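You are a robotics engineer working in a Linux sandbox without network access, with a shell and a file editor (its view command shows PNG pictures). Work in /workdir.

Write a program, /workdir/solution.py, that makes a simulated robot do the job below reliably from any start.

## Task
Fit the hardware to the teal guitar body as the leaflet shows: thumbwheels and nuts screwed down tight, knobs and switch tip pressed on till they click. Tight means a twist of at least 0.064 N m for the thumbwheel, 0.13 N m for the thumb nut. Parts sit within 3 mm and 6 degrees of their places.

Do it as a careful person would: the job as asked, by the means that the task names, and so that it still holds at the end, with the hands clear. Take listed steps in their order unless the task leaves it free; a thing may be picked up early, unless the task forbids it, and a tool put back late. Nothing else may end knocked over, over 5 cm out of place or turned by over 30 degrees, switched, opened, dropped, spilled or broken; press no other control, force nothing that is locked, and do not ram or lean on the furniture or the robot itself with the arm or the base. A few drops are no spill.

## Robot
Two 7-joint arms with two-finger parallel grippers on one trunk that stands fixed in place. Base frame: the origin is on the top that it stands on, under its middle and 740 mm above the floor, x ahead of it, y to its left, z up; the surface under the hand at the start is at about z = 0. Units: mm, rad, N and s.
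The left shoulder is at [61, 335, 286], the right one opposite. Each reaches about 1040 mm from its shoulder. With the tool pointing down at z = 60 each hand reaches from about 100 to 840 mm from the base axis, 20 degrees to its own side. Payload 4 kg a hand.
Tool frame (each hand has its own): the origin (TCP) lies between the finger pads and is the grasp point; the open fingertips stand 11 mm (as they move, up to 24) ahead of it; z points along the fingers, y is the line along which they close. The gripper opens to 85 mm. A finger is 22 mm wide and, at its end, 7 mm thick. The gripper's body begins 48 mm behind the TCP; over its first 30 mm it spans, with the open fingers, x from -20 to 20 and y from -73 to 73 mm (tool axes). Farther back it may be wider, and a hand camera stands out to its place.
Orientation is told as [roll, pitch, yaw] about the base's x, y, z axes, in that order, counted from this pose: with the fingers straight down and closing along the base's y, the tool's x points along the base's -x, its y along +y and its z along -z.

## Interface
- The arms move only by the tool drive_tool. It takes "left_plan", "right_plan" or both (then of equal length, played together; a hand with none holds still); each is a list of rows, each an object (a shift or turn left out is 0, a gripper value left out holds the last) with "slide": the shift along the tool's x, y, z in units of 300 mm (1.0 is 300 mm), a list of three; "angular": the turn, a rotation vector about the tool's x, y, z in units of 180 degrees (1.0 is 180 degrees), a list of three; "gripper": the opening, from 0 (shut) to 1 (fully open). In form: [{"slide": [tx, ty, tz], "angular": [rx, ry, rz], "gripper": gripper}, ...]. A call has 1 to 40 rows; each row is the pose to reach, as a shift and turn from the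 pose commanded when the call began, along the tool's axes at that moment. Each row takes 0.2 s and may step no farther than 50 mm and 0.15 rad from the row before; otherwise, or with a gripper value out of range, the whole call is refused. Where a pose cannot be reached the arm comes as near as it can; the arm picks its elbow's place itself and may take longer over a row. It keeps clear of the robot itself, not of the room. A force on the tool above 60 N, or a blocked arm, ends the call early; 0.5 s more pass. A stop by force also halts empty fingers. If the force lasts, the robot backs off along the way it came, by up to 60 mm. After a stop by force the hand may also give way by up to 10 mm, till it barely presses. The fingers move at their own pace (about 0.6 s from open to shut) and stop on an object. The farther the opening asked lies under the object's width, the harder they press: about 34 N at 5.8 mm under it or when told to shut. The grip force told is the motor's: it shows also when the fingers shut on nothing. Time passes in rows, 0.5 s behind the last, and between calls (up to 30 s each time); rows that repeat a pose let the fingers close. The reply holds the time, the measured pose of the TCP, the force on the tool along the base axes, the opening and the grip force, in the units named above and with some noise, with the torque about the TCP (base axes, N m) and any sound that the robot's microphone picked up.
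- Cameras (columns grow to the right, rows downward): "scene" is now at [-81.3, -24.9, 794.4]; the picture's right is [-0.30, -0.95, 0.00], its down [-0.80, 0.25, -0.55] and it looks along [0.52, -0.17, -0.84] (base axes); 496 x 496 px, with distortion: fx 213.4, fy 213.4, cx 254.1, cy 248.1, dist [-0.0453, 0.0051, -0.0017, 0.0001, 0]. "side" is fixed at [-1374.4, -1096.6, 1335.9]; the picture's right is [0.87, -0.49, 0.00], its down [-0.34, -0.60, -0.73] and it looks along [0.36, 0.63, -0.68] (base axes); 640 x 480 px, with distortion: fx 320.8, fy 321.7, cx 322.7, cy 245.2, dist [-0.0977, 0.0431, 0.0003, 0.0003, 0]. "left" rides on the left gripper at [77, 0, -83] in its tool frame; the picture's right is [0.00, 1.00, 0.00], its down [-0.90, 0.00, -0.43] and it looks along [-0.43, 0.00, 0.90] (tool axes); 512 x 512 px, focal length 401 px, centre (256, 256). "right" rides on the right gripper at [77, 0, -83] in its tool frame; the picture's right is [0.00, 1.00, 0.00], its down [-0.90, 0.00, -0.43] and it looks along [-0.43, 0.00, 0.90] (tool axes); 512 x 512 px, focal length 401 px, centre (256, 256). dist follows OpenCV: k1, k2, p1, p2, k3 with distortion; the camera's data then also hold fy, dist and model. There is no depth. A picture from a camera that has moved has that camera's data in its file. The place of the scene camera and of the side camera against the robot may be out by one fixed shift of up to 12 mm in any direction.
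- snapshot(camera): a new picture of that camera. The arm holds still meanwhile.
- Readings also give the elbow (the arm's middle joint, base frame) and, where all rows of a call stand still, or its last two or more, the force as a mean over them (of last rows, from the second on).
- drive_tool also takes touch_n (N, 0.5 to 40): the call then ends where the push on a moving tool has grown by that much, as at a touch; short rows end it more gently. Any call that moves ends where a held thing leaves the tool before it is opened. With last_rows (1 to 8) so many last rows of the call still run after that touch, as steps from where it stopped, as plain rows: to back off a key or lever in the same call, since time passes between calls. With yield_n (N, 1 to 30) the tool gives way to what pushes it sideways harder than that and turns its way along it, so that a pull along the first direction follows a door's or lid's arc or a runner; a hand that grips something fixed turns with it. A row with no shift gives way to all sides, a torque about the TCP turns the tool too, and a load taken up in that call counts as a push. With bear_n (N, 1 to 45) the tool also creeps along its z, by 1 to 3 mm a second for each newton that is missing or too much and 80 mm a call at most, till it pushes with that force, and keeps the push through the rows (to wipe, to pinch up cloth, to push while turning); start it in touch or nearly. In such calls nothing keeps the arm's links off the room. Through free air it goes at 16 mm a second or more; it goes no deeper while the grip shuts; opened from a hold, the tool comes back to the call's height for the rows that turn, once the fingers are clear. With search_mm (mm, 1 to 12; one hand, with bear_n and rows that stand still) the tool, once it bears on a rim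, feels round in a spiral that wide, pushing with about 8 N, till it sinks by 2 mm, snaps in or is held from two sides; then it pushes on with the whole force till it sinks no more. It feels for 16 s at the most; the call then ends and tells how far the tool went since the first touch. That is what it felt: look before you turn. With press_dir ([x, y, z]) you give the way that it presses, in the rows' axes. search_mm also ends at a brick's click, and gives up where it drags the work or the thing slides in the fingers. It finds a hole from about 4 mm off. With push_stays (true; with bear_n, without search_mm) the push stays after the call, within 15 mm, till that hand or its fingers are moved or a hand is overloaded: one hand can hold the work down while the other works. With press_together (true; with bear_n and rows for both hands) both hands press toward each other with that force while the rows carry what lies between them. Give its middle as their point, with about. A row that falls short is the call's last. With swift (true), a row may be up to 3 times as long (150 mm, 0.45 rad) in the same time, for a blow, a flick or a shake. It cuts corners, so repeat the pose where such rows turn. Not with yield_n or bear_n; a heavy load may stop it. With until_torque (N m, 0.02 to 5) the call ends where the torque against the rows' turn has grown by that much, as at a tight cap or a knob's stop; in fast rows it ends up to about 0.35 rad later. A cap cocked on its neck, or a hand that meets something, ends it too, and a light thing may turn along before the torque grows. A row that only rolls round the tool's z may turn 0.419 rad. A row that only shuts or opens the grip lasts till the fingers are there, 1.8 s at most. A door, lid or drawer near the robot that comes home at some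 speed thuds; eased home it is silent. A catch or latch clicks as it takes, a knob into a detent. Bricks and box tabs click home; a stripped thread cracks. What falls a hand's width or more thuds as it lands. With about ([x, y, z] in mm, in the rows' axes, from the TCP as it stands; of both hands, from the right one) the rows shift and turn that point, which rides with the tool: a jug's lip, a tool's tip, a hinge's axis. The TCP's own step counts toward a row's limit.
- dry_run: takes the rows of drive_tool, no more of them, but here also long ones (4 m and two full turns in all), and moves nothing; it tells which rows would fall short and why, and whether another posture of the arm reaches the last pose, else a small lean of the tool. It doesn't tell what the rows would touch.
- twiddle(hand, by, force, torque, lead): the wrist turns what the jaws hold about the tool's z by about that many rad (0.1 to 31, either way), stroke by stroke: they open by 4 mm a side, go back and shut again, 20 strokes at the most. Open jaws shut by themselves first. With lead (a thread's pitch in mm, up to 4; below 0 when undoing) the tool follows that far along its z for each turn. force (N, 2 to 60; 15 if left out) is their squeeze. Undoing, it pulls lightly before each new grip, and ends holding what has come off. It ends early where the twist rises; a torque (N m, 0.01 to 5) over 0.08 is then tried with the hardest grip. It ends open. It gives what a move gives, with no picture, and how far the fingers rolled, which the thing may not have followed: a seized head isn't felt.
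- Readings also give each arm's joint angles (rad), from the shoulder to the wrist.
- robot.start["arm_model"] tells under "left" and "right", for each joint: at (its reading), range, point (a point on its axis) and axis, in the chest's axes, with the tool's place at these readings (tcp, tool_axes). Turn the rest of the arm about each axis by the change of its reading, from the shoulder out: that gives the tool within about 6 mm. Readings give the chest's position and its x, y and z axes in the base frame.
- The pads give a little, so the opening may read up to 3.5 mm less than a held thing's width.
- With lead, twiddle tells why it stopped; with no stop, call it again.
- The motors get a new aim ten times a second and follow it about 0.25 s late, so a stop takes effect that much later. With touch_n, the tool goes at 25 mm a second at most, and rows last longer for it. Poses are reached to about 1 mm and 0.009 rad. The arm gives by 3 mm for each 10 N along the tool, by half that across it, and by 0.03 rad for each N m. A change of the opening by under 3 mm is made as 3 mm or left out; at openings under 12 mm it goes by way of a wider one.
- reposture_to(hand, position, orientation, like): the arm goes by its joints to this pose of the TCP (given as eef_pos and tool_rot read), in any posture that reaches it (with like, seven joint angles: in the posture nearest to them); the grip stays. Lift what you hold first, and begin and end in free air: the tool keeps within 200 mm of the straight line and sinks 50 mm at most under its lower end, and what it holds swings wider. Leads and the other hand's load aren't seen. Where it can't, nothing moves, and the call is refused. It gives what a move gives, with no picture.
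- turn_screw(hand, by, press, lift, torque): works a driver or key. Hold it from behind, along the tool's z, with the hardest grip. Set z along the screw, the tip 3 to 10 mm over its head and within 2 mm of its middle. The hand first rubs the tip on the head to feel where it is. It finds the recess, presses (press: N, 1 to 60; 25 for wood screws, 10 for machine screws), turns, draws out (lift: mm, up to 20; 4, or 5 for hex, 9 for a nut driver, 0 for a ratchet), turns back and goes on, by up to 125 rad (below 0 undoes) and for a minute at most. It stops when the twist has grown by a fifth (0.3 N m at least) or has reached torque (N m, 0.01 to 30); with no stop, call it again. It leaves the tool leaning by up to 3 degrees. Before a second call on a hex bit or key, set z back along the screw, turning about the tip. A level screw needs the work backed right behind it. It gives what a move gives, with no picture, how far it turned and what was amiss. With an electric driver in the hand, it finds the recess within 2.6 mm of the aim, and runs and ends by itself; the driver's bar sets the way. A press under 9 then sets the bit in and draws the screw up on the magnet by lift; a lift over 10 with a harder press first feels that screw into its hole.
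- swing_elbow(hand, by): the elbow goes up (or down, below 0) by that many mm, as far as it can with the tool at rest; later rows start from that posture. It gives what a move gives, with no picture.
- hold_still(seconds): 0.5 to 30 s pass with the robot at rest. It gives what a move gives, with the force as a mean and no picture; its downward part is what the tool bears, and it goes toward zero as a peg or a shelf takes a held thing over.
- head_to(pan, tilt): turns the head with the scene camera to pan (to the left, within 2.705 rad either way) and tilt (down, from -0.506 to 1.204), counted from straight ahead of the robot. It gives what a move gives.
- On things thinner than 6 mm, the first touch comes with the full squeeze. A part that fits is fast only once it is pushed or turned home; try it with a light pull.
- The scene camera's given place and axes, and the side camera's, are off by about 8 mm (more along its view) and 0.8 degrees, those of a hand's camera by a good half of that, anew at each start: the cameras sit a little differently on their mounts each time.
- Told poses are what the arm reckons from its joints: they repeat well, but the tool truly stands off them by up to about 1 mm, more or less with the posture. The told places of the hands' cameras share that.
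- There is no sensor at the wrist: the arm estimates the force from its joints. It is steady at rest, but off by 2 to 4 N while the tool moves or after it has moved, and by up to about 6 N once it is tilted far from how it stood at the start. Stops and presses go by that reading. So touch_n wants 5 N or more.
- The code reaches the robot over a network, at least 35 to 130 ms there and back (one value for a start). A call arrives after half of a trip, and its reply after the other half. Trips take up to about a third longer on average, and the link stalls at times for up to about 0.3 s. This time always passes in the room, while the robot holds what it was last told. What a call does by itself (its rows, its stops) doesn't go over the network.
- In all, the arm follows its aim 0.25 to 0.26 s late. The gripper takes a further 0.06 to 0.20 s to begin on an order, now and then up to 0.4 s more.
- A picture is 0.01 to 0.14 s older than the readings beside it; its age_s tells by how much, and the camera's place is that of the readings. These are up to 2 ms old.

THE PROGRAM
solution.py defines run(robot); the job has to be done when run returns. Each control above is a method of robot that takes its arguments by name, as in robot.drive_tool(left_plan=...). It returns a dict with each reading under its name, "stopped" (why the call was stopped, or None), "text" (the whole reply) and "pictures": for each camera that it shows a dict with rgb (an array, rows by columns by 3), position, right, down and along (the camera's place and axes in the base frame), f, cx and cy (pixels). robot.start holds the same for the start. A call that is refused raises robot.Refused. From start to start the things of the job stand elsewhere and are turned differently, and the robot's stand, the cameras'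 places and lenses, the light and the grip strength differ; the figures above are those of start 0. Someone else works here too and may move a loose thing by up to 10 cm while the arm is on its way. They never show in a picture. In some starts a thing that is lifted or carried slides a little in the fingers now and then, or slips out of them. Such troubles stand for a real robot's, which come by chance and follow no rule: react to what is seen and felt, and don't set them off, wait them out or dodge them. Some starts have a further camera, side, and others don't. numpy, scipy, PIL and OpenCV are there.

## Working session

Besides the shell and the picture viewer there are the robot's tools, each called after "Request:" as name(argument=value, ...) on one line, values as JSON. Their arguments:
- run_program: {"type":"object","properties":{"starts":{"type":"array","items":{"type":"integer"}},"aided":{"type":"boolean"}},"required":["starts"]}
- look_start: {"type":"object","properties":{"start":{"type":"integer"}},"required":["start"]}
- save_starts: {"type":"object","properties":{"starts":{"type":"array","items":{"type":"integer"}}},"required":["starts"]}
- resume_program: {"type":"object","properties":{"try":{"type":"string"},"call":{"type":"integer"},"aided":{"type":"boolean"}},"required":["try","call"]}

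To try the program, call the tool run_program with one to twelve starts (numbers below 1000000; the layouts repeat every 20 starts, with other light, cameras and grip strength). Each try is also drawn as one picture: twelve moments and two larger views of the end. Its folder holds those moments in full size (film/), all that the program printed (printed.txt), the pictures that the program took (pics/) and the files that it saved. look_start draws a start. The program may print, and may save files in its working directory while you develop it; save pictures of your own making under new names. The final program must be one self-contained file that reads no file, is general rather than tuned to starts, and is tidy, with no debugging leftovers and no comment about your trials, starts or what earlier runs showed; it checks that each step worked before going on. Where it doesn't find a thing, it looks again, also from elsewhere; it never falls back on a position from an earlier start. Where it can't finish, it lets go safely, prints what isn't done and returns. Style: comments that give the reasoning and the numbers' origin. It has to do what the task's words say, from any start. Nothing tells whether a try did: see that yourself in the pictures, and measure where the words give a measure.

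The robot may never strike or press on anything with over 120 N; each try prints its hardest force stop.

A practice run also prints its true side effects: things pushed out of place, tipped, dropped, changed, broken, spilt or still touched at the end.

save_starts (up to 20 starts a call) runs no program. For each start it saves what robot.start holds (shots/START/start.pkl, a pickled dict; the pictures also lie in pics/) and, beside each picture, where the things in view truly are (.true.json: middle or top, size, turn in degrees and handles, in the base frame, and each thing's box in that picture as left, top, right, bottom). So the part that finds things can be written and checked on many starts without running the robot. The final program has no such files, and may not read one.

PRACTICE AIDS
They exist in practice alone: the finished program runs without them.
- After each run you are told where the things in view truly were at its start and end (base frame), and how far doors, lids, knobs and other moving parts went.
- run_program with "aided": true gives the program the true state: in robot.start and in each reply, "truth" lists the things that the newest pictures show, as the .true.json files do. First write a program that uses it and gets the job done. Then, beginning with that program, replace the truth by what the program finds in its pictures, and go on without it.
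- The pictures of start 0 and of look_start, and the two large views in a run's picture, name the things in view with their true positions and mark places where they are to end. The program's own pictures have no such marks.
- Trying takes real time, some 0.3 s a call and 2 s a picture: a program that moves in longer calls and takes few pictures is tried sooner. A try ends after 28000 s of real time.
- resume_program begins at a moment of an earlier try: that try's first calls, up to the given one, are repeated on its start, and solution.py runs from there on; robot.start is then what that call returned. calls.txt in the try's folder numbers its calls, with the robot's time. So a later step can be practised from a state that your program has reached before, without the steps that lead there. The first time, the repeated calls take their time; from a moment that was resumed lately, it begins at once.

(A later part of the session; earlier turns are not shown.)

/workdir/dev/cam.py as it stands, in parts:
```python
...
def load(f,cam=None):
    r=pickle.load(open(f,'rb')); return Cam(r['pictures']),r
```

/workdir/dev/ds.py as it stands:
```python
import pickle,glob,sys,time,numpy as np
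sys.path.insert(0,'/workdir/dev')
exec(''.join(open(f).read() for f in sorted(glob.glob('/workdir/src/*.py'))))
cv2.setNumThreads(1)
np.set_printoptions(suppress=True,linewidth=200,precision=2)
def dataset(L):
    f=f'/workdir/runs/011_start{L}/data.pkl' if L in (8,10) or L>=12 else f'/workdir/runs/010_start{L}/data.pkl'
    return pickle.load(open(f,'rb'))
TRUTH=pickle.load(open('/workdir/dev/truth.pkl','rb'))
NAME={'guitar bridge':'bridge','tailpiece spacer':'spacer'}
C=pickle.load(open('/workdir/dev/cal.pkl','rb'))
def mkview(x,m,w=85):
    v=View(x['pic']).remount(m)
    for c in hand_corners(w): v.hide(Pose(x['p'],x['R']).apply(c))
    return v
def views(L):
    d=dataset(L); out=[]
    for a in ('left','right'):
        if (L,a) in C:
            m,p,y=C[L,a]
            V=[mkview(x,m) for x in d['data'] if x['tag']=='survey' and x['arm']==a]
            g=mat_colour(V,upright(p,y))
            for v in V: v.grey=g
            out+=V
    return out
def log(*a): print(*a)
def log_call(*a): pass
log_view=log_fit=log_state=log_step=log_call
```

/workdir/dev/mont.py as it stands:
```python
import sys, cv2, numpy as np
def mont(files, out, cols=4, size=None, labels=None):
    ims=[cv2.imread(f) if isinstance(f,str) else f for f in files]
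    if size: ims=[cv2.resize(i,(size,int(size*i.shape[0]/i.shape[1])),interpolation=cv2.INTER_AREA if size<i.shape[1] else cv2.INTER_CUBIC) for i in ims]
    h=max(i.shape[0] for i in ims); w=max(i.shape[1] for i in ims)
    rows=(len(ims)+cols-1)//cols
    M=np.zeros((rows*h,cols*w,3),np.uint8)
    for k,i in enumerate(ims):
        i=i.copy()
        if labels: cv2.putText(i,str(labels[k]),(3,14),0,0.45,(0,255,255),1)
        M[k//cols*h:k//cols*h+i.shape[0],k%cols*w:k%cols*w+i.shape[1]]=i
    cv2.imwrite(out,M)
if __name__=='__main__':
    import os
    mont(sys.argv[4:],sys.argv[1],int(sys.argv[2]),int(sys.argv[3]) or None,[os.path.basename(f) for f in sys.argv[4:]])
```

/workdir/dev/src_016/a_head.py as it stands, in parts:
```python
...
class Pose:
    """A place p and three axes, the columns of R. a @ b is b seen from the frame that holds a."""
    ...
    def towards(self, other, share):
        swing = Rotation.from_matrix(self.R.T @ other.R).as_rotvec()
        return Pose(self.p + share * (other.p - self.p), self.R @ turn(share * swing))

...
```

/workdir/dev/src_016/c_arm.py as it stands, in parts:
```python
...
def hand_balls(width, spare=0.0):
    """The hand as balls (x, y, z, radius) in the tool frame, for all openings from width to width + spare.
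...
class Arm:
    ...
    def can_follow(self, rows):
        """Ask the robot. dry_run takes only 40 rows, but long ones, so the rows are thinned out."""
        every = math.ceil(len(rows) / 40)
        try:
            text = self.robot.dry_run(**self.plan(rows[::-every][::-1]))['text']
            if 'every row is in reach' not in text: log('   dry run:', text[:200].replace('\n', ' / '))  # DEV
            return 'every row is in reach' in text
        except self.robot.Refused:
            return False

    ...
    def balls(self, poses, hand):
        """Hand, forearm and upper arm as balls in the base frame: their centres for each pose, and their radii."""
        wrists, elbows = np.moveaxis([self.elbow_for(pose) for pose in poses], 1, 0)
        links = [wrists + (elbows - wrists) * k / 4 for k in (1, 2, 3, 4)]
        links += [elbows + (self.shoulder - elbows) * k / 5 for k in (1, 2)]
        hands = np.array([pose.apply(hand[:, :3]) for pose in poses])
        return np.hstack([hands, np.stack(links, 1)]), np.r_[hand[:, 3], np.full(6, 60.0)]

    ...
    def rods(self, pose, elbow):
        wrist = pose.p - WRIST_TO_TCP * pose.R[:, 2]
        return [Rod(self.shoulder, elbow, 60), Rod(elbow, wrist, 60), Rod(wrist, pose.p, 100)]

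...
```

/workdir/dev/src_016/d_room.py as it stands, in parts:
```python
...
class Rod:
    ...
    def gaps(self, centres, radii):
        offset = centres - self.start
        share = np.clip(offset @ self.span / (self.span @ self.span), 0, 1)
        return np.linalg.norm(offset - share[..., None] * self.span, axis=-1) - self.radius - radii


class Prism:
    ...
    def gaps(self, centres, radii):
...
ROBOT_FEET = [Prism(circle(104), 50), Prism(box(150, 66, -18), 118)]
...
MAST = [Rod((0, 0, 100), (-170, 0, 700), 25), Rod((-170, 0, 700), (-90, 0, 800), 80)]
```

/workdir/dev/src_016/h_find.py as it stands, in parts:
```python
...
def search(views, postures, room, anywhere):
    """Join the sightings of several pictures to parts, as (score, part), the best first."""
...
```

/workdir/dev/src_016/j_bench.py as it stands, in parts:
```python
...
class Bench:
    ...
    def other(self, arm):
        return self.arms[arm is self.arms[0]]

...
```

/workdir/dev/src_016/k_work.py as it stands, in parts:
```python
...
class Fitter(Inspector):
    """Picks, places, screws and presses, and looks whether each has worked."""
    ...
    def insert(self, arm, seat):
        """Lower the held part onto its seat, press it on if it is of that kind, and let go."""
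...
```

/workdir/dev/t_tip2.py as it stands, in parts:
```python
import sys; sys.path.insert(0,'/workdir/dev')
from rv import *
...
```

Request:
run_program(starts=[0,1,2,3,4,5,6,8])

```text
start 0: the program ran to its end; ended at 112 s after 541 calls; force stops 0; side effects: none; picture: runs/018_start0/film.png
truly, at the start (base frame, mm): tailpiece spacer middle [461.0, 319.0, 6.0], turned -39.0 degrees; guitar bridge middle [140.0, 172.0, 7.0], turned 22.0 degrees; tailpiece middle [505.0, 156.0, 8.0], turned -102.0 degrees; neck pickup middle [247.0, -450.0, 13.0], turned 56.0 degrees; pickup ring middle [276.0, -547.0, 6.0], turned -90.0 degrees; bridge pickup middle [363.0, -374.0, 13.0], turned -17.0 degrees; pickup ring middle [425.0, -483.0, 6.0], turned 90.0 degrees; pickguard middle [540.0, -419.0, 14.0], turned -88.0 degrees; switch ring middle [543.0, -520.0, 14.0], turned -88.0 degrees; thumbwheel middle [352.0, 159.0, 6.0], turned -35.0 degrees; thumbwheel middle [357.0, 286.0, 6.0], turned 158.0 degrees; thumb nut middle [252.0, 211.0, 8.0], turned -153.0 degrees; thumb nut middle [402.0, 160.0, 8.0], turned -138.0 degrees; volume knob middle [236.0, 141.0, 10.0], turned 156.0 degrees; volume knob middle [561.0, 224.0, 8.0], turned 147.0 degrees; tone knob middle [67.0, 224.0, 8.0], turned 11.0 degrees
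truly, at the end (base frame, mm): tailpiece spacer middle [461.0, 319.0, 6.0], turned -39.0 degrees; guitar bridge middle [140.0, 172.0, 7.0], turned 22.0 degrees; tailpiece middle [505.0, 156.0, 8.0], turned -102.0 degrees; neck pickup middle [247.0, -450.0, 13.0], turned 56.0 degrees; pickup ring middle [276.0, -547.0, 6.0], turned -90.0 degrees; bridge pickup middle [363.0, -374.0, 13.0], turned -17.0 degrees; pickup ring middle [425.0, -483.0, 6.0], turned 90.0 degrees; pickguard middle [540.0, -419.0, 14.0], turned -88.0 degrees; thumbwheel middle [352.0, 159.0, 6.0], turned -35.0 degrees; thumbwheel middle [357.0, 286.0, 6.0], turned 158.0 degrees; thumb nut middle [252.0, 211.0, 8.0], turned -153.0 degrees; thumb nut middle [402.0, 160.0, 8.0], turned -138.0 degrees; volume knob middle [236.0, 141.0, 10.0], turned 156.0 degrees; volume knob middle [561.0, 224.0, 8.0], turned 147.0 degrees; tone knob middle [67.0, 224.0, 8.0], turned 11.0 degrees; tone knob middle [436.0, 221.0, 10.0], turned 92.0 degrees
Not done: thumbwheel, thumbwheel, bridge, spacer, spacer, tailpiece, thumb nut, thumb nut, bridge pickup, neck pickup, pickup ring, pickup ring, pickguard, switch ring, switch tip, tone knob, tone knob, volume knob, volume knob.

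start 1: the program ran to its end; ended at 92 s after 541 calls; force stops 0; side effects: none; picture: runs/018_start1/film.png
truly, at the start (base frame, mm): tailpiece spacer middle [337.0, 274.0, 6.0], turned -114.0 degrees; guitar bridge middle [440.0, 170.0, 9.0], turned -109.0 degrees; tailpiece middle [203.0, 175.0, 8.0], turned 172.0 degrees; neck pickup middle [271.0, -475.0, 13.0], turned -104.0 degrees; pickup ring middle [291.0, -402.0, 6.0], turned -90.0 degrees; bridge pickup middle [92.0, -441.0, 11.0], turned -162.0 degrees; pickup ring middle [573.0, -462.0, 4.0], turned 19.0 degrees; pickguard middle [416.0, -463.0, 16.0], turned -99.0 degrees; switch ring middle [399.0, -562.0, 16.0], turned -99.0 degrees; thumbwheel middle [325.0, 233.0, 6.0], turned -139.0 degrees; thumbwheel middle [349.0, 329.0, 6.0], turned 127.0 degrees; thumb nut middle [587.0, 180.0, 6.0], turned -2.0 degrees; thumb nut middle [522.0, 266.0, 7.0], turned 39.0 degrees; volume knob middle [354.0, 149.0, 10.0], turned -90.0 degrees; volume knob middle [260.0, 329.0, 10.0], turned -27.0 degrees; tone knob middle [269.0, 277.0, 10.0], turned 88.0 degrees
truly, at the end (base frame, mm): tailpiece spacer middle [337.0, 274.0, 6.0], turned -114.0 degrees; guitar bridge middle [440.0, 170.0, 9.0], turned -109.0 degrees; tailpiece middle [203.0, 175.0, 8.0], turned 172.0 degrees; neck pickup middle [271.0, -475.0, 13.0], turned -104.0 degrees; pickup ring middle [291.0, -402.0, 6.0], turned -90.0 degrees; bridge pickup middle [92.0, -441.0, 11.0], turned -162.0 degrees; pickup ring middle [573.0, -462.0, 4.0], turned 19.0 degrees; pickguard middle [416.0, -463.0, 16.0], turned -99.0 degrees; switch ring middle [399.0, -562.0, 16.0], turned -99.0 degrees; thumbwheel middle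 [325.0, 233.0, 6.0], turned -139.0 degrees; thumbwheel middle [349.0, 329.0, 6.0], turned 127.0 degrees; thumb nut middle [587.0, 180.0, 6.0], turned -2.0 degrees; thumb nut middle [522.0, 266.0, 7.0], turned 39.0 degrees; volume knob middle [354.0, 149.0, 10.0], turned -90.0 degrees; volume knob middle [260.0, 329.0, 10.0], turned -27.0 degrees; tone knob middle [269.0, 277.0, 10.0], turned 88.0 degrees
Not done: thumbwheel, thumbwheel, bridge, spacer, spacer, tailpiece, thumb nut, thumb nut, bridge pickup, neck pickup, pickup ring, pickup ring, pickguard, switch ring, switch tip, tone knob, tone knob, volume knob, volume knob.

start 2: the program ran to its end; ended at 80 s after 538 calls; force stops 0; side effects: none; picture: runs/018_start2/film.png
truly, at the start (base frame, mm): tailpiece spacer middle [399.0, 245.0, 6.0], turned 63.0 degrees; guitar bridge middle [380.0, 436.0, 9.0], turned -94.0 degrees; tailpiece middle [405.0, 293.0, 8.0], turned 102.0 degrees; neck pickup middle [254.0, -449.0, 13.0], turned -34.0 degrees; pickup ring middle [598.0, -277.0, 4.0], turned 77.0 degrees; bridge pickup middle [408.0, -387.0, 13.0], turned 27.0 degrees; pickup ring middle [191.0, -336.0, 6.0], turned 41.0 degrees; pickguard middle [483.0, -294.0, 16.0], turned -90.0 degrees; switch ring middle [483.0, -395.0, 16.0], turned -90.0 degrees; thumbwheel middle [465.0, 243.0, 6.0], turned -167.0 degrees; thumb nut middle [560.0, 406.0, 6.0], turned -173.0 degrees; thumb nut middle [141.0, 143.0, 6.0], turned -155.0 degrees; volume knob middle [223.0, 296.0, 10.0], turned 168.0 degrees; volume knob middle [259.0, 344.0, 10.0], turned 88.0 degrees; tone knob middle [327.0, 386.0, 10.0], turned 139.0 degrees; tone knob middle [316.0, 253.0, 10.0], turned 97.0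 degrees
truly, at the end (base frame, mm): tailpiece spacer middle [399.0, 245.0, 6.0], turned 63.0 degrees; guitar bridge middle [380.0, 436.0, 9.0], turned -94.0 degrees; tailpiece middle [405.0, 293.0, 8.0], turned 102.0 degrees; neck pickup middle [254.0, -449.0, 13.0], turned -34.0 degrees; pickup ring middle [598.0, -277.0, 4.0], turned 77.0 degrees; bridge pickup middle [408.0, -387.0, 13.0], turned 27.0 degrees; pickup ring middle [191.0, -336.0, 6.0], turned 41.0 degrees; pickguard middle [483.0, -294.0, 16.0], turned -90.0 degrees; switch ring middle [483.0, -395.0, 16.0], turned -90.0 degrees; thumbwheel middle [192.0, 442.0, 6.0], turned -174.0 degrees; thumbwheel middle [465.0, 243.0, 6.0], turned -167.0 degrees; thumb nut middle [560.0, 406.0, 6.0], turned -173.0 degrees; thumb nut middle [141.0, 143.0, 6.0], turned -155.0 degrees; volume knob middle [223.0, 296.0, 10.0], turned 168.0 degrees; volume knob middle [259.0, 344.0, 10.0], turned 88.0 degrees; tone knob middle [327.0, 386.0, 10.0], turned 139.0 degrees
Not done: thumbwheel, thumbwheel, bridge, spacer, spacer, tailpiece, thumb nut, thumb nut, bridge pickup, neck pickup, pickup ring, pickup ring, pickguard, switch ring, switch tip, tone knob, tone knob, volume knob, volume knob.

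start 3: the program ran to its end; ended at 84 s after 541 calls; force stops 0; side effects: none; picture: runs/018_start3/film.png
truly, at the start (base frame, mm): tailpiece spacer middle [484.0, 308.0, 6.0], turned 163.0 degrees; tailpiece spacer middle [246.0, 410.0, 6.0], turned -80.0 degrees; guitar bridge middle [264.0, 296.0, 9.0], turned -117.0 degrees; tailpiece middle [365.0, 261.0, 8.0], turned -41.0 degrees; neck pickup middle [409.0, -336.0, 13.0], turned 89.0 degrees; pickup ring middle [317.0, -252.0, 6.0], turned -71.0 degrees; bridge pickup middle [135.0, -242.0, 11.0], turned 70.0 degrees; pickup ring middle [207.0, -363.0, 6.0], turned -33.0 degrees; pickguard middle [486.0, -312.0, 16.0], turned -87.0 degrees; switch ring middle [492.0, -413.0, 16.0], turned -87.0 degrees; thumbwheel middle [408.0, 428.0, 6.0], turned -55.0 degrees; thumbwheel middle [481.0, 253.0, 6.0], turned 11.0 degrees; thumb nut middle [584.0, 337.0, 6.0], turned 16.0 degrees; thumb nut middle [239.0, 368.0, 8.0], turned 2.0 degrees; volume knob middle [526.0, 331.0, 9.0], turned -153.0 degrees; volume knob middle [110.0, 200.0, 8.0], turned 134.0 degrees
truly, at the end (base frame, mm): tailpiece spacer middle [484.0, 308.0, 6.0], turned 163.0 degrees; tailpiece spacer middle [246.0, 410.0, 6.0], turned -80.0 degrees; guitar bridge middle [264.0, 296.0, 9.0], turned -117.0 degrees; tailpiece middle [365.0, 261.0, 8.0], turned -41.0 degrees; neck pickup middle [409.0, -336.0, 13.0], turned 89.0 degrees; pickup ring middle [317.0, -252.0, 6.0], turned -71.0 degrees; bridge pickup middle [135.0, -242.0, 11.0], turned 70.0 degrees; pickup ring middle [207.0, -363.0, 6.0], turned -33.0 degrees; pickguard middle [486.0, -312.0, 16.0], turned -87.0 degrees; switch ring middle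 [492.0, -413.0, 16.0], turned -87.0 degrees; thumbwheel middle [408.0, 428.0, 6.0], turned -55.0 degrees; thumbwheel middle [481.0, 253.0, 6.0], turned 11.0 degrees; thumb nut middle [584.0, 337.0, 6.0], turned 16.0 degrees; thumb nut middle [239.0, 368.0, 8.0], turned 2.0 degrees; volume knob middle [526.0, 331.0, 9.0], turned -153.0 degrees; volume knob middle [110.0, 200.0, 8.0], turned 134.0 degrees
Not done: thumbwheel, thumbwheel, bridge, spacer, spacer, tailpiece, thumb nut, thumb nut, bridge pickup, neck pickup, pickup ring, pickup ring, pickguard, switch ring, switch tip, tone knob, tone knob, volume knob, volume knob.

start 4: the program ran to its end; ended at 87 s after 541 calls; force stops 0; side effects: none; picture: runs/018_start4/film.png
truly, at the start (base frame, mm): guitar bridge middle [392.0, 194.0, 9.0], turned 16.0 degrees; tailpiece middle [486.0, 157.0, 8.0], turned -110.0 degrees; neck pickup middle [401.0, -399.0, 13.0], turned -123.0 degrees; pickup ring middle [630.0, -420.0, 4.0], turned 160.0 degrees; pickup ring middle [250.0, -410.0, 6.0], turned 117.0 degrees; pickguard middle [492.0, -400.0, 16.0], turned -90.0 degrees; switch ring middle [493.0, -501.0, 16.0], turned -90.0 degrees; thumbwheel middle [163.0, 140.0, 4.0], turned -162.0 degrees; thumb nut middle [290.0, 260.0, 8.0], turned 80.0 degrees; thumb nut middle [567.0, 180.0, 6.0], turned 87.0 degrees; volume knob middle [541.0, 289.0, 8.0], turned 21.0 degrees; volume knob middle [445.0, 243.0, 10.0], turned 49.0 degrees; tone knob middle [139.0, 262.0, 8.0], turned 9.0 degrees; tone knob middle [102.0, 128.0, 8.0], turned -38.0 degrees; switch tip middle [317.0, 323.0, 8.0], turned -155.0 degrees; leaflet middle [626.0, -100.0, 133.0], turned -90.0 degrees
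truly, at the end (base frame, mm): guitar bridge middle [392.0, 194.0, 9.0], turned 16.0 degrees; tailpiece middle [486.0, 157.0, 8.0], turned -110.0 degrees; neck pickup middle [401.0, -399.0, 13.0], turned -123.0 degrees; pickup ring middle [630.0, -420.0, 4.0], turned 160.0 degrees; bridge pickup middle [107.0, -440.0, 11.0], turned 126.0 degrees; pickup ring middle [250.0, -410.0, 6.0], turned 117.0 degrees; pickguard middle [492.0, -400.0, 16.0], turned -90.0 degrees; switch ring middle [493.0, -501.0, 16.0], turned -90.0 degrees; thumbwheel middle [163.0, 140.0, 4.0], turned -162.0 degrees; thumb nut middle [290.0, 260.0, 8.0], turned 80.0 degrees; thumb nut middle [567.0, 180.0, 6.0], turned 87.0 degrees; volume knob middle [541.0, 289.0, 8.0], turned 21.0 degrees; volume knob middle [445.0, 243.0, 10.0], turned 49.0 degrees; tone knob middle [139.0, 262.0, 8.0], turned 9.0 degrees; tone knob middle [102.0, 128.0, 8.0], turned -38.0 degrees; switch tip middle [317.0, 323.0, 8.0], turned -155.0 degrees
Not done: thumbwheel, thumbwheel, bridge, spacer, spacer, tailpiece, thumb nut, thumb nut, bridge pickup, neck pickup, pickup ring, pickup ring, pickguard, switch ring, switch tip, tone knob, tone knob, volume knob, volume knob.

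start 5: the program ran to its end; ended at 140 s after 537 calls; force stops 0; side effects: none; picture: runs/018_start5/film.png
truly, at the start (base frame, mm): guitar bridge middle [349.0, 248.0, 9.0], turned -101.0 degrees; tailpiece middle [505.0, 240.0, 8.0], turned 97.0 degrees; neck pickup middle [147.0, -251.0, 11.0], turned -176.0 degrees; pickup ring middle [292.0, -249.0, 6.0], turned -90.0 degrees; bridge pickup middle [309.0, -338.0, 13.0], turned 129.0 degrees; pickup ring middle [598.0, -279.0, 4.0], turned -78.0 degrees; pickguard middle [472.0, -322.0, 16.0], turned -91.0 degrees; switch ring middle [470.0, -423.0, 16.0], turned -91.0 degrees; thumbwheel middle [574.0, 285.0, 4.0], turned -30.0 degrees; thumb nut middle [429.0, 375.0, 8.0], turned 84.0 degrees; thumb nut middle [290.0, 418.0, 8.0], turned 108.0 degrees; volume knob middle [104.0, 241.0, 8.0], turned -114.0 degrees; volume knob middle [524.0, 369.0, 9.0], turned 124.0 degrees; tone knob middle [486.0, 422.0, 10.0], turned -61.0 degrees; tone knob middle [345.0, 353.0, 10.0], turned 70.0 degrees; leaflet middle [626.0, 0.0, 133.0], turned -90.0 degrees
truly, at the end (base frame, mm): guitar bridge middle [349.0, 248.0, 9.0], turned -101.0 degrees; tailpiece middle [505.0, 240.0, 8.0], turned 97.0 degrees; neck pickup middle [147.0, -251.0, 11.0], turned -176.0 degrees; pickup ring middle [292.0, -249.0, 6.0], turned -90.0 degrees; bridge pickup middle [309.0, -338.0, 13.0], turned 129.0 degrees; pickup ring middle [598.0, -279.0, 4.0], turned -78.0 degrees; pickguard middle [472.0, -322.0, 16.0], turned -91.0 degrees; switch ring middle [470.0, -423.0, 16.0], turned -91.0 degrees; thumbwheel middle [574.0, 285.0, 4.0], turned -30.0 degrees; thumb nut middle [429.0, 375.0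, 8.0], turned 84.0 degrees; thumb nut middle [290.0, 418.0, 8.0], turned 108.0 degrees; volume knob middle [104.0, 241.0, 8.0], turned -114.0 degrees; volume knob middle [524.0, 369.0, 9.0], turned 124.0 degrees; tone knob middle [486.0, 422.0, 10.0], turned -61.0 degrees; tone knob middle [345.0, 353.0, 10.0], turned 70.0 degrees; valve cage middle [301.0, 750.0, 114.0], turned -90.0 degrees
Not done: thumbwheel, thumbwheel, bridge, spacer, spacer, tailpiece, thumb nut, thumb nut, bridge pickup, neck pickup, pickup ring, pickup ring, pickguard, switch ring, switch tip, tone knob, tone knob, volume knob, volume knob.

start 6: the program ran to its end; ended at 86 s after 538 calls; force stops 0; side effects: none; picture: runs/018_start6/film.png
truly, at the start (base frame, mm): tailpiece spacer middle [477.0, 304.0, 6.0], turned -16.0 degrees; tailpiece spacer middle [190.0, 195.0, 6.0], turned 97.0 degrees; guitar bridge middle [146.0, 124.0, 7.0], turned 162.0 degrees; tailpiece middle [629.0, 220.0, 6.0], turned 177.0 degrees; neck pickup middle [249.0, -378.0, 13.0], turned -168.0 degrees; pickup ring middle [415.0, -386.0, 6.0], turned 55.0 degrees; bridge pickup middle [269.0, -528.0, 13.0], turned 71.0 degrees; pickup ring middle [426.0, -499.0, 6.0], turned 170.0 degrees; pickguard middle [578.0, -402.0, 14.0], turned -111.0 degrees; switch ring middle [541.0, -496.0, 14.0], turned -111.0 degrees; thumbwheel middle [521.0, 226.0, 5.0], turned 116.0 degrees; thumbwheel middle [360.0, 128.0, 6.0], turned 178.0 degrees; thumb nut middle [168.0, 254.0, 6.0], turned -7.0 degrees; thumb nut middle [511.0, 160.0, 8.0], turned -17.0 degrees; volume knob middle [238.0, 218.0, 10.0], turned -73.0 degrees; volume knob middle [328.0, 288.0, 10.0], turned 162.0 degrees
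truly, at the end (base frame, mm): tailpiece spacer middle [477.0, 304.0, 6.0], turned -16.0 degrees; tailpiece spacer middle [190.0, 195.0, 6.0], turned 97.0 degrees; guitar bridge middle [146.0, 124.0, 7.0], turned 162.0 degrees; tailpiece middle [629.0, 220.0, 6.0], turned 177.0 degrees; neck pickup middle [249.0, -378.0, 13.0], turned -168.0 degrees; pickup ring middle [415.0, -386.0, 6.0], turned 55.0 degrees; bridge pickup middle [269.0, -528.0, 13.0], turned 71.0 degrees; pickup ring middle [426.0, -499.0, 6.0], turned 170.0 degrees; pickguard middle [578.0, -402.0, 14.0], turned -111.0 degrees; switch ring middle [541.0, -496.0, 14.0], turned -111.0 degrees; thumbwheel middle [521.0, 226.0, 5.0], turned 116.0 degrees; thumbwheel middle [360.0, 128.0, 6.0], turned 178.0 degrees; thumb nut middle [168.0, 254.0, 6.0], turned -7.0 degrees; thumb nut middle [511.0, 160.0, 8.0], turned -17.0 degrees; volume knob middle [238.0, 218.0, 10.0], turned -73.0 degrees; volume knob middle [328.0, 288.0, 10.0], turned 162.0 degrees
Not done: thumbwheel, thumbwheel, bridge, spacer, spacer, tailpiece, thumb nut, thumb nut, bridge pickup, neck pickup, pickup ring, pickup ring, pickguard, switch ring, switch tip, tone knob, tone knob, volume knob, volume knob.

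start 8: the program ran to its end; ended at 148 s after 545 calls; force stops 0; side effects: none; picture: runs/018_start8/film.png
truly, at the start (base frame, mm): tailpiece spacer middle [560.0, 144.0, 4.0], turned 100.0 degrees; guitar bridge middle [154.0, 211.0, 8.0], turned 62.0 degrees; tailpiece middle [379.0, 145.0, 8.0], turned 85.0 degrees; neck pickup middle [196.0, -382.0, 13.0], turned 90.0 degrees; pickup ring middle [504.0, -578.0, 4.0], turned -87.0 degrees; bridge pickup middle [200.0, -513.0, 13.0], turned -131.0 degrees; pickup ring middle [329.0, -472.0, 6.0], turned 108.0 degrees; pickguard middle [518.0, -396.0, 15.0], turned -62.0 degrees; switch ring middle [564.0, -486.0, 14.0], turned -62.0 degrees; thumbwheel middle [285.0, 196.0, 6.0], turned 175.0 degrees; thumbwheel middle [237.0, 179.0, 6.0], turned 129.0 degrees; thumb nut middle [508.0, 204.0, 8.0], turned 43.0 degrees; thumb nut middle [466.0, 213.0, 8.0], turned -34.0 degrees; volume knob middle [104.0, 44.0, 8.0], turned 97.0 degrees; volume knob middle [400.0, 265.0, 10.0], turned -11.0 degrees; tone knob middle [420.0, 202.0, 10.0], turned 104.0 degrees
truly, at the end (base frame, mm): tailpiece spacer middle [560.0, 144.0, 4.0], turned 100.0 degrees; guitar bridge middle [154.0, 211.0, 8.0], turned 62.0 degrees; tailpiece middle [379.0, 145.0, 8.0], turned 85.0 degrees; neck pickup middle [196.0, -382.0, 13.0], turned 90.0 degrees; pickup ring middle [504.0, -578.0, 4.0], turned -87.0 degrees; bridge pickup middle [200.0, -513.0, 13.0], turned -131.0 degrees; pickup ring middle [329.0, -472.0, 6.0], turned 108.0 degrees; pickguard middle [518.0, -396.0, 15.0], turned -62.0 degrees; switch ring middle [564.0, -486.0, 14.0], turned -62.0 degrees; thumbwheel middle [285.0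, 196.0, 6.0], turned 175.0 degrees; thumbwheel middle [237.0, 179.0, 6.0], turned 129.0 degrees; thumb nut middle [508.0, 204.0, 8.0], turned 43.0 degrees; thumb nut middle [466.0, 213.0, 8.0], turned -34.0 degrees; volume knob middle [104.0, 44.0, 8.0], turned 97.0 degrees; volume knob middle [400.0, 265.0, 10.0], turned -11.0 degrees; tone knob middle [420.0, 202.0, 10.0], turned 104.0 degrees
Not done: thumbwheel, thumbwheel, bridge, spacer, spacer, tailpiece, thumb nut, thumb nut, bridge pickup, neck pickup, pickup ring, pickup ring, pickguard, switch ring, switch tip, tone knob, tone knob, volume knob, volume knob.
```

```bash
cd /workdir; cat > dev/t_dry.py <<'EOF'
import sys; sys.path.insert(0,'/workdir/dev')
from rv import *
D=[d for f in glob.glob('/workdir/runs/018*/dry.pkl') for d in pickle.load(open(f,'rb'))]
print(len(D)); print(D[0]['other'])
b=Fitter(Fake); A={a.name:a for a in b.arms}
S=[]  # (arm, pose, ok, reason, other)
cnt=collections.Counter()
for d in D:
    t=d['text']; line=[Pose(*d['start']).towards(Pose(*d['goal']),s) for s in np.linspace(0,1,21)]
    if 'every row is in reach' in t: k,why=21,'ok'
    else:
        m=re.search(r'\(row (\d+): ([^;]*);(?: short by ([\d.]+))?',t)
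        if not m: cnt[t[:40]]+=1; continue
        k,why=int(m.group(1))-15,re.sub(r'\d','N',m.group(2))
        rows=[int(x) for x in re.search(r'short: row ([\d, ]+)',t).group(1).split(',')]
        if k<1: cnt['lead '+why]+=1; continue
    cnt[why]+=1
    S.append((d['arm'],line,k,why,d['other']))
print(cnt)
pickle.dump([(a,[(p.p,p.R) for p in l],k,w,o) for a,l,k,w,o in S],open('/workdir/dev/dry.pkl','wb'))
def gapsof(arm,poses,other):
    o=b.other(arm); c,r=arm.balls(poses,hand_balls(30))
    out={}
    for name,ob in zip(['foot','bracket','colL','boxL','colR','boxR','pole','head','upper','fore','hand'],ROBOT_FEET+MAST+o.rods(Pose(other[0],other[1]),other[2])):
        out[name]=np.array([[next((m for m in range(-30,60,2) if ob.gaps(c[i,j][None],np.array([r[j]+m]))[0]<0),60) for j in sel] for i in range(len(poses))]) if False else None
    return out
EOF
python dev/t_dry.py
```

```text
4160
(array([ 229.7, -768.2,  329.5]), array([[ 0.36, -0.93,  0.  ],
       [-0.93, -0.36,  0.  ],
       [ 0.  , -0.  , -1.  ]]), array([ 209.9, -454.9,  658.9]))
Counter({"the arm would meet the robot's body": 2029, 'ok': 1579, 'the arm would meet the other arm': 552})
```

```bash
cd /workdir; cat > dev/t_dry2.py <<'EOF'
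import sys; sys.path.insert(0,'/workdir/dev')
from rv import *
S=pickle.load(open('/workdir/dev/dry.pkl','rb'))
b=Fitter(Fake); A={a.name:a for a in b.arms}
hand=hand_balls(30); names=['f']*12+['knuckle1','knuckle2']+['f']*12+['knuckle1','knuckle2']+['palm','back','cam1','cam2','cam3','w112','w150','w190','w230','w270','w309','fa1','fa2','fa3','elbow','ua1','ua2']
def exact(ob,c,r):
    if isinstance(ob,Rod): return ob.gaps(c,r)
    d=np.array([-cv2.pointPolygonTest(ob.polygon.astype(np.float32),(float(x),float(y)),True) for x,y in c[:,:2]])
    return np.hypot(np.maximum(d,0),np.maximum(c[:,2]-ob.top,0))-r
rows=[]
for a,l,k,w,o in S:
    arm=A[a]; ot=b.other(arm); pose=Pose(*l[min(k,21)-1])
    c,r=arm.balls([pose],hand); c=c[0]
    obs=dict(zip(['foot','bracket','colL','boxL','colR','boxR','pole','head','upper','fore','hand'],ROBOT_FEET+MAST+ot.rods(Pose(o[0],o[1]),o[2])))
    g={n:exact(ob,c,r) for n,ob in obs.items()}
    n=min(g,key=lambda n:g[n].min()); j=g[n].argmin()
    own=(n[-1]=='L')==(a=='left') if n[:3] in('col','box') else None
    rows.append((w,n[:3]+{None:'',True:'-own',False:'-other'}[own],names[j],g[n][j]))
D=collections.defaultdict(list)
for w,n,j,g in rows: D[w[-9:],n,j].append(g)
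for k in sorted(D):
    if len(D[k])>4: print(k,len(D[k]),np.percentile(D[k],[0,10,50,90,100]).round())
EOF
python dev/t_dry2.py
```

```text
('ok', 'bra', 'back') 81 [-29. -15.   1.  13.  41.]
('ok', 'bra', 'cam1') 15 [-26. -25. -12.  13.  16.]
('ok', 'bra', 'cam2') 149 [-24. -19.   3.  14.  49.]
('ok', 'bra', 'f') 44 [-1. -1.  6. 14. 14.]
('ok', 'bra', 'knuckle1') 189 [-18. -18.  -7.  10.  18.]
('ok', 'bra', 'knuckle2') 441 [-23. -17.   1.  15.  48.]
('ok', 'bra', 'palm') 20 [-20. -17.  -1.  13.  18.]
('ok', 'bra', 'w112') 17 [-23. -16.   4.  13.  19.]
('ok', 'col-other', 'back') 20 [-5. -4.  7. 13. 14.]
('ok', 'col-other', 'cam2') 98 [-10.  -3.   8.  15.  44.]
('ok', 'col-other', 'f') 15 [ 2.  6. 11. 14. 15.]
('ok', 'col-other', 'knuckle2') 90 [-0.  4. 11. 15. 36.]
('ok', 'foo', 'f') 10 [-1. -1.  3. 16. 38.]
('ok', 'pol', 'back') 18 [-12.  -9.   6.  18.  36.]
('ok', 'pol', 'cam2') 83 [-24. -15.  -2.  12.  46.]
('ok', 'pol', 'elbow') 8 [-41. -34. -24.  -9.  -7.]
('ok', 'pol', 'fa1') 52 [-29. -14.   3.  15.  38.]
('ok', 'pol', 'fa2') 45 [-48. -33.  -2.  12.  42.]
('ok', 'pol', 'fa3') 36 [-69. -47. -27.  14.  26.]
('ok', 'pol', 'knuckle2') 17 [-8. -4.  5. 20. 35.]
('ok', 'pol', 'w309') 7 [-7. -3.  9. 19. 28.]
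('ok', 'upp', 'fa1') 5 [-27. -25. -20.  -2.   1.]
('ok', 'upp', 'w230') 20 [-15.  -7.   3.  10.  12.]
('ok', 'upp', 'w270') 19 [-22.   1.   8.  22.  32.]
('ok', 'upp', 'w309') 56 [-30. -16.   3.  13.  18.]
("ot's body", 'bra', 'back') 16 [-29. -27. -17.  -3.   2.]
("ot's body", 'bra', 'cam1') 10 [-26. -26. -24. -17. -10.]
("ot's body", 'bra', 'cam2') 41 [-24. -24. -24.  -6.   3.]
("ot's body", 'bra', 'f') 12 [-1. -1. -1. -1.  1.]
("ot's body", 'bra', 'knuckle1') 185 [-18. -18. -16.  -7.   8.]
("ot's body", 'bra', 'knuckle2') 237 [-23. -23. -20.  -9.  -2.]
("ot's body", 'bra', 'palm') 28 [-23. -20. -15.  -7.  -2.]
("ot's body", 'bra', 'w112') 16 [-26. -25. -22. -18. -16.]
("ot's body", 'col-other', 'back') 68 [-1.  2.  6. 11. 12.]
("ot's body", 'col-other', 'cam2') 302 [-10.  -5.   1.   8.  25.]
("ot's body", 'col-other', 'cam3') 7 [18. 19. 21. 25. 26.]
("ot's body", 'col-other', 'f') 104 [-1. -1.  7. 10. 14.]
("ot's body", 'col-other', 'knuckle2') 500 [-2.  4. 10. 15. 26.]
("ot's body", 'col-other', 'w150') 16 [ 1.  4. 12. 18. 22.]
("ot's body", 'col-other', 'w190') 9 [-7. -5. -1.  6.  9.]
("ot's body", 'pol', 'back') 23 [-18. -12.  -9.  -3.   6.]
("ot's body", 'pol', 'cam2') 129 [-21. -17. -13.  -7.   6.]
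("ot's body", 'pol', 'fa1') 36 [-43. -29.  -9.   2.   5.]
("ot's body", 'pol', 'knuckle2') 22 [-12. -11.  -9.  -4.  -1.]
("ot's body", 'pol', 'w309') 16 [-14. -12.   1.  10.  11.]
("ot's body", 'upp', 'fa1') 10 [-22. -21.  -5.  10.  12.]
("ot's body", 'upp', 'w190') 19 [-1.  2.  6. 15. 19.]
("ot's body", 'upp', 'w230') 35 [-2.  2. 10. 15. 17.]
("ot's body", 'upp', 'w270') 32 [-13.  -3.   5.  14.  17.]
("ot's body", 'upp', 'w309') 138 [-26. -15.   0.  13.  25.]
('other arm', 'col-other', 'back') 15 [-5. -4. -0.  4.  8.]
('other arm', 'col-other', 'cam2') 84 [-7. -3.  6. 17. 26.]
('other arm', 'col-other', 'cam3') 7 [20. 22. 24. 27. 28.]
('other arm', 'col-other', 'knuckle2') 38 [-0.  4. 10. 18. 20.]
('other arm', 'upp', 'cam3') 49 [ 3. 12. 19. 23. 26.]
('other arm', 'upp', 'fa1') 6 [-37. -33. -24.  -2.  15.]
('other arm', 'upp', 'w190') 17 [-9. -6.  1. 15. 21.]
('other arm', 'upp', 'w230') 39 [-12.  -6.   0.  14.  22.]
('other arm', 'upp', 'w270') 68 [-16.  -9.   1.  18.  22.]
('other arm', 'upp', 'w309') 222 [-46. -28.  -6.   6.  22.]
```

```bash
cd /workdir; wc src/*; cat dev/build.sh; cat src/a_head.py src/b_view.py
```

```text
    94    313   2548 src/a_head.py
   109    634   5135 src/b_view.py
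   353   2308  18063 src/c_arm.py
    61    394   2955 src/d_room.py
   161   1080   8068 src/e_edges.py
    78    605   4329 src/f_body.py
   190   1463  10977 src/g_parts.py
   181   1366  11034 src/h_find.py
    88    726   4799 src/i_grips.py
   415   2868  23385 src/j_bench.py
   531   3370  28541 src/k_work.py
  2261  15127 119834 total
#!/bin/bash
# usage: build.sh final | build.sh dev [extra python]
cd /workdir
if [ "$1" = final ]; then cat src/*.py | grep -v '# DEV$' > solution.py
else cat src/*.py dev/tail.py > solution.py; echo "$2" >> solution.py; fi
python -c "import ast;ast.parse(open('solution.py').read())" && wc -l solution.py
"""Fit the hardware to the teal guitar body in the leaflet's order.

Units are mm, rad and N; places are in the base frame unless a name says otherwise.
"""
import collections
import contextlib
import copy
import functools
import itertools
import math
import re

import cv2
import numpy as np
from scipy import ndimage
from scipy.spatial.transform import Rotation

UP = np.array([0.0, 0.0, 1.0])


class Trouble(Exception):
    """A step did not work; the text says what was seen or felt."""


# ---------------------------------------------------------------- geometry

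def wrap(angle, period=2 * math.pi):
    return (angle + period / 2) % period - period / 2


def arccos(cosine):
    return math.acos(min(1.0, max(-1.0, cosine)))


def unit(vector):
    return vector / np.maximum(np.linalg.norm(vector, axis=-1, keepdims=True), 1e-9)


def turn(rotation_vector):
    return Rotation.from_rotvec(rotation_vector).as_matrix()


def turn_z(angle):
    c, s = math.cos(angle), math.sin(angle)
    return np.array([[c, -s, 0.0], [s, c, 0.0], [0.0, 0.0, 1.0]])


def turn_y(angle):
    c, s = math.cos(angle), math.sin(angle)
    return np.array([[c, 0.0, s], [0.0, 1.0, 0.0], [-s, 0.0, c]])


class Pose:
    """A place p and three axes, the columns of R. a @ b is b seen from the frame that holds a."""

    def __init__(self, p=(0.0, 0.0, 0.0), R=np.eye(3)):
        self.p = np.array(p, float)
        self.R = R

    def __matmul__(self, other):
        return Pose(self.apply(other.p), self.R @ other.R)

    def apply(self, points):
        return np.asarray(points, float) @ self.R.T + self.p

    def local(self, points):
        return (np.asarray(points, float) - self.p) @ self.R

    def inverse(self):
        return Pose(-self.p @ self.R, self.R.T)

    def shifted(self, by):
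        return Pose(self.p + by, self.R)

    def towards(self, other, share):
        swing = Rotation.from_matrix(self.R.T @ other.R).as_rotvec()
        return Pose(self.p + share * (other.p - self.p), self.R @ turn(share * swing))

    def gap(self, other):
        """Distance and angle to another pose."""
        return np.linalg.norm(other.p - self.p), arccos((np.trace(self.R.T @ other.R) - 1) / 2)

    @property
    def yaw(self):
        return math.atan2(self.R[1, 0], self.R[0, 0])


def upright(p, yaw=0.0):
    return Pose(p, turn_z(yaw))


def tool_axes(heading, lean=0.0):
    """Fingers down and the camera towards heading; a lean above 0 lifts the camera's side."""
    return turn_z(heading) @ np.diag([1.0, -1.0, -1.0]) @ turn_y(lean)


# ---------------------------------------------------------------- pictures

CAMERA_TILT = math.atan2(0.43, 0.90)    # with this lean a hand camera looks straight down
HAND_CAMERA = Pose((77, 0, -83), turn_y(-CAMERA_TILT) @ turn_z(math.pi / 2))    # from the data sheet


class View:
    """One picture with its camera."""

    def __init__(self, picture):
        self.rgb = picture['rgb'].astype(np.float32)
        u, _, vt = np.linalg.svd(np.array([picture['right'], picture['down'], picture['along']]).T)
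        self.camera = self.told = Pose(picture['position'], u @ vt)
        self.focal = np.array([picture['f'], picture.get('fy', picture['f'])])
        self.centre = np.array([picture['cx'], picture['cy']])
        self.dist = picture.get('dist')
        self.usable = np.pad(np.ones(np.subtract(self.rgb.shape[:2], 6), np.uint8), 3)
        self.grey = None        # the colour that the mat has in this camera's pictures
        self.tool = None        # the pose of the tool that carried the camera

    def remount(self, mount):
        """mount is the shift and the turn by which the camera stands off its told place."""
        self.camera = self.told @ Pose(mount[:3], turn(mount[3:]))
        return self

    def hide(self, corners, margin=0):
        """Leave out what a convex thing with these corners covers, and a margin of so many pixels."""
        silhouette = cv2.convexHull(self.project(corners).astype(np.int32))
        cv2.fillConvexPoly(self.usable, silhouette, 0)
        cv2.polylines(self.usable, [silhouette], True, 0, 1 + 2 * margin)

    def project(self, points):
        c = self.camera.local(points)
        xy = c[..., :2] / np.maximum(c[..., 2:], 1e-3)
        if self.dist is not None:
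            k1, k2, p1, p2, k3 = self.dist
            x, y = np.moveaxis(np.clip(xy, -2, 2), -1, 0)
            r = x * x + y * y
            s = 1 + r * (k1 + r * (k2 + r * k3))
            xy = np.stack([x * s + 2 * p1 * x * y + p2 * (r + 2 * x * x),
                           y * s + 2 * p2 * x * y + p1 * (r + 2 * y * y)], -1)
        return np.clip(self.centre + self.focal * xy, -1e4, 1e4)

    def colours(self, pixels):
        return sample(self.rgb, pixels)

    def shows(self, pixels):
        return sample(self.usable, pixels, cv2.INTER_NEAREST, cv2.BORDER_CONSTANT) > 0

    def tones(self, rgb):
        """Colours against the mat's, as logarithms: how light, how warm (red over blue), how lime."""
        red, green, blue = np.moveaxis(np.log(rgb / self.grey + 0.03), -1, 0)
        return np.stack([green, red - blue, green - (red + blue) / 2], -1)

    def footprint(self):
        """The piece of the table that it shows, up to 520 mm from the camera."""
        rays = np.array([(x, y, 1) for x in (-0.64, 0.64) for y in (-0.64, 0.6)]) @ self.camera.R.T
        corners = self.camera.p + rays * np.minimum(self.camera.p[2] / np.maximum(-rays[:, 2:], 1e-3), 520)
        return Grid(corners.min(0)[:2], corners.max(0)[:2], 1)

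    def directions(self):
        return directions(self.rgb, 1.3, 1.2)


def directions(picture, blur, grain):
    """The direction of the edge at each pixel, as cosine and sine of its doubled angle.

    Doubling makes dark-to-light and light-to-dark alike. The length is about 1 for any slope steeper
    than grain (levels a pixel), so that black on grey counts like white on grey."""
    picture = cv2.GaussianBlur(picture, (0, 0), blur)
    dx, dy = cv2.Sobel(picture, -1, 1, 0, scale=1 / 8), cv2.Sobel(picture, -1, 0, 1, scale=1 / 8)
    xx, yy, xy = (cv2.transform(a * b, np.ones((1, 3))) for a, b in ((dx, dx), (dy, dy), (dx, dy)))
    return np.dstack([yy - xx, -2 * xy]) / (xx + yy + grain ** 2)[..., None]


def sample(image, pixels, how=cv2.INTER_LINEAR, border=cv2.BORDER_REPLICATE):
    """The image's values at pixels (..., 2). remap takes only 32767 a side, hence the folding."""
    flat = np.asarray(pixels, np.float32).reshape(-1, 2)
    folded = np.resize(flat, (len(flat) // 256 + 1, 256, 2))
    values = cv2.remap(image, folded, None, how, borderMode=border)
    return values.reshape((-1,) + image.shape[2:])[:len(flat)].reshape(pixels.shape[:-1] + image.shape[2:])


class Grid:
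    """Square cells on a level plane; the first index runs along x."""

    def __init__(self, low, high, cell):
        self.low, self.cell = np.array(low, float), cell
        self.xy = np.stack(np.meshgrid(np.arange(low[0], high[0], cell),
                                       np.arange(low[1], high[1], cell), indexing='ij'), -1)
        self.shape = self.xy.shape[:2]

    def at(self, z):
        return np.dstack([self.xy, np.full(self.shape, float(z))])

    def pixels(self, points):
        return ((np.asarray(points)[..., :2] - self.low) / self.cell)[..., ::-1]

    def lookup(self, values, points):
        return sample(values, self.pixels(points), cv2.INTER_NEAREST)

    def fill(self, *polygons):
        mask = np.zeros(self.shape, np.uint8)
        for polygon in polygons:
            cv2.fillPoly(mask, [np.round(self.pixels(polygon) * 16).astype(np.int32)], 1, shift=4)
        return mask
```

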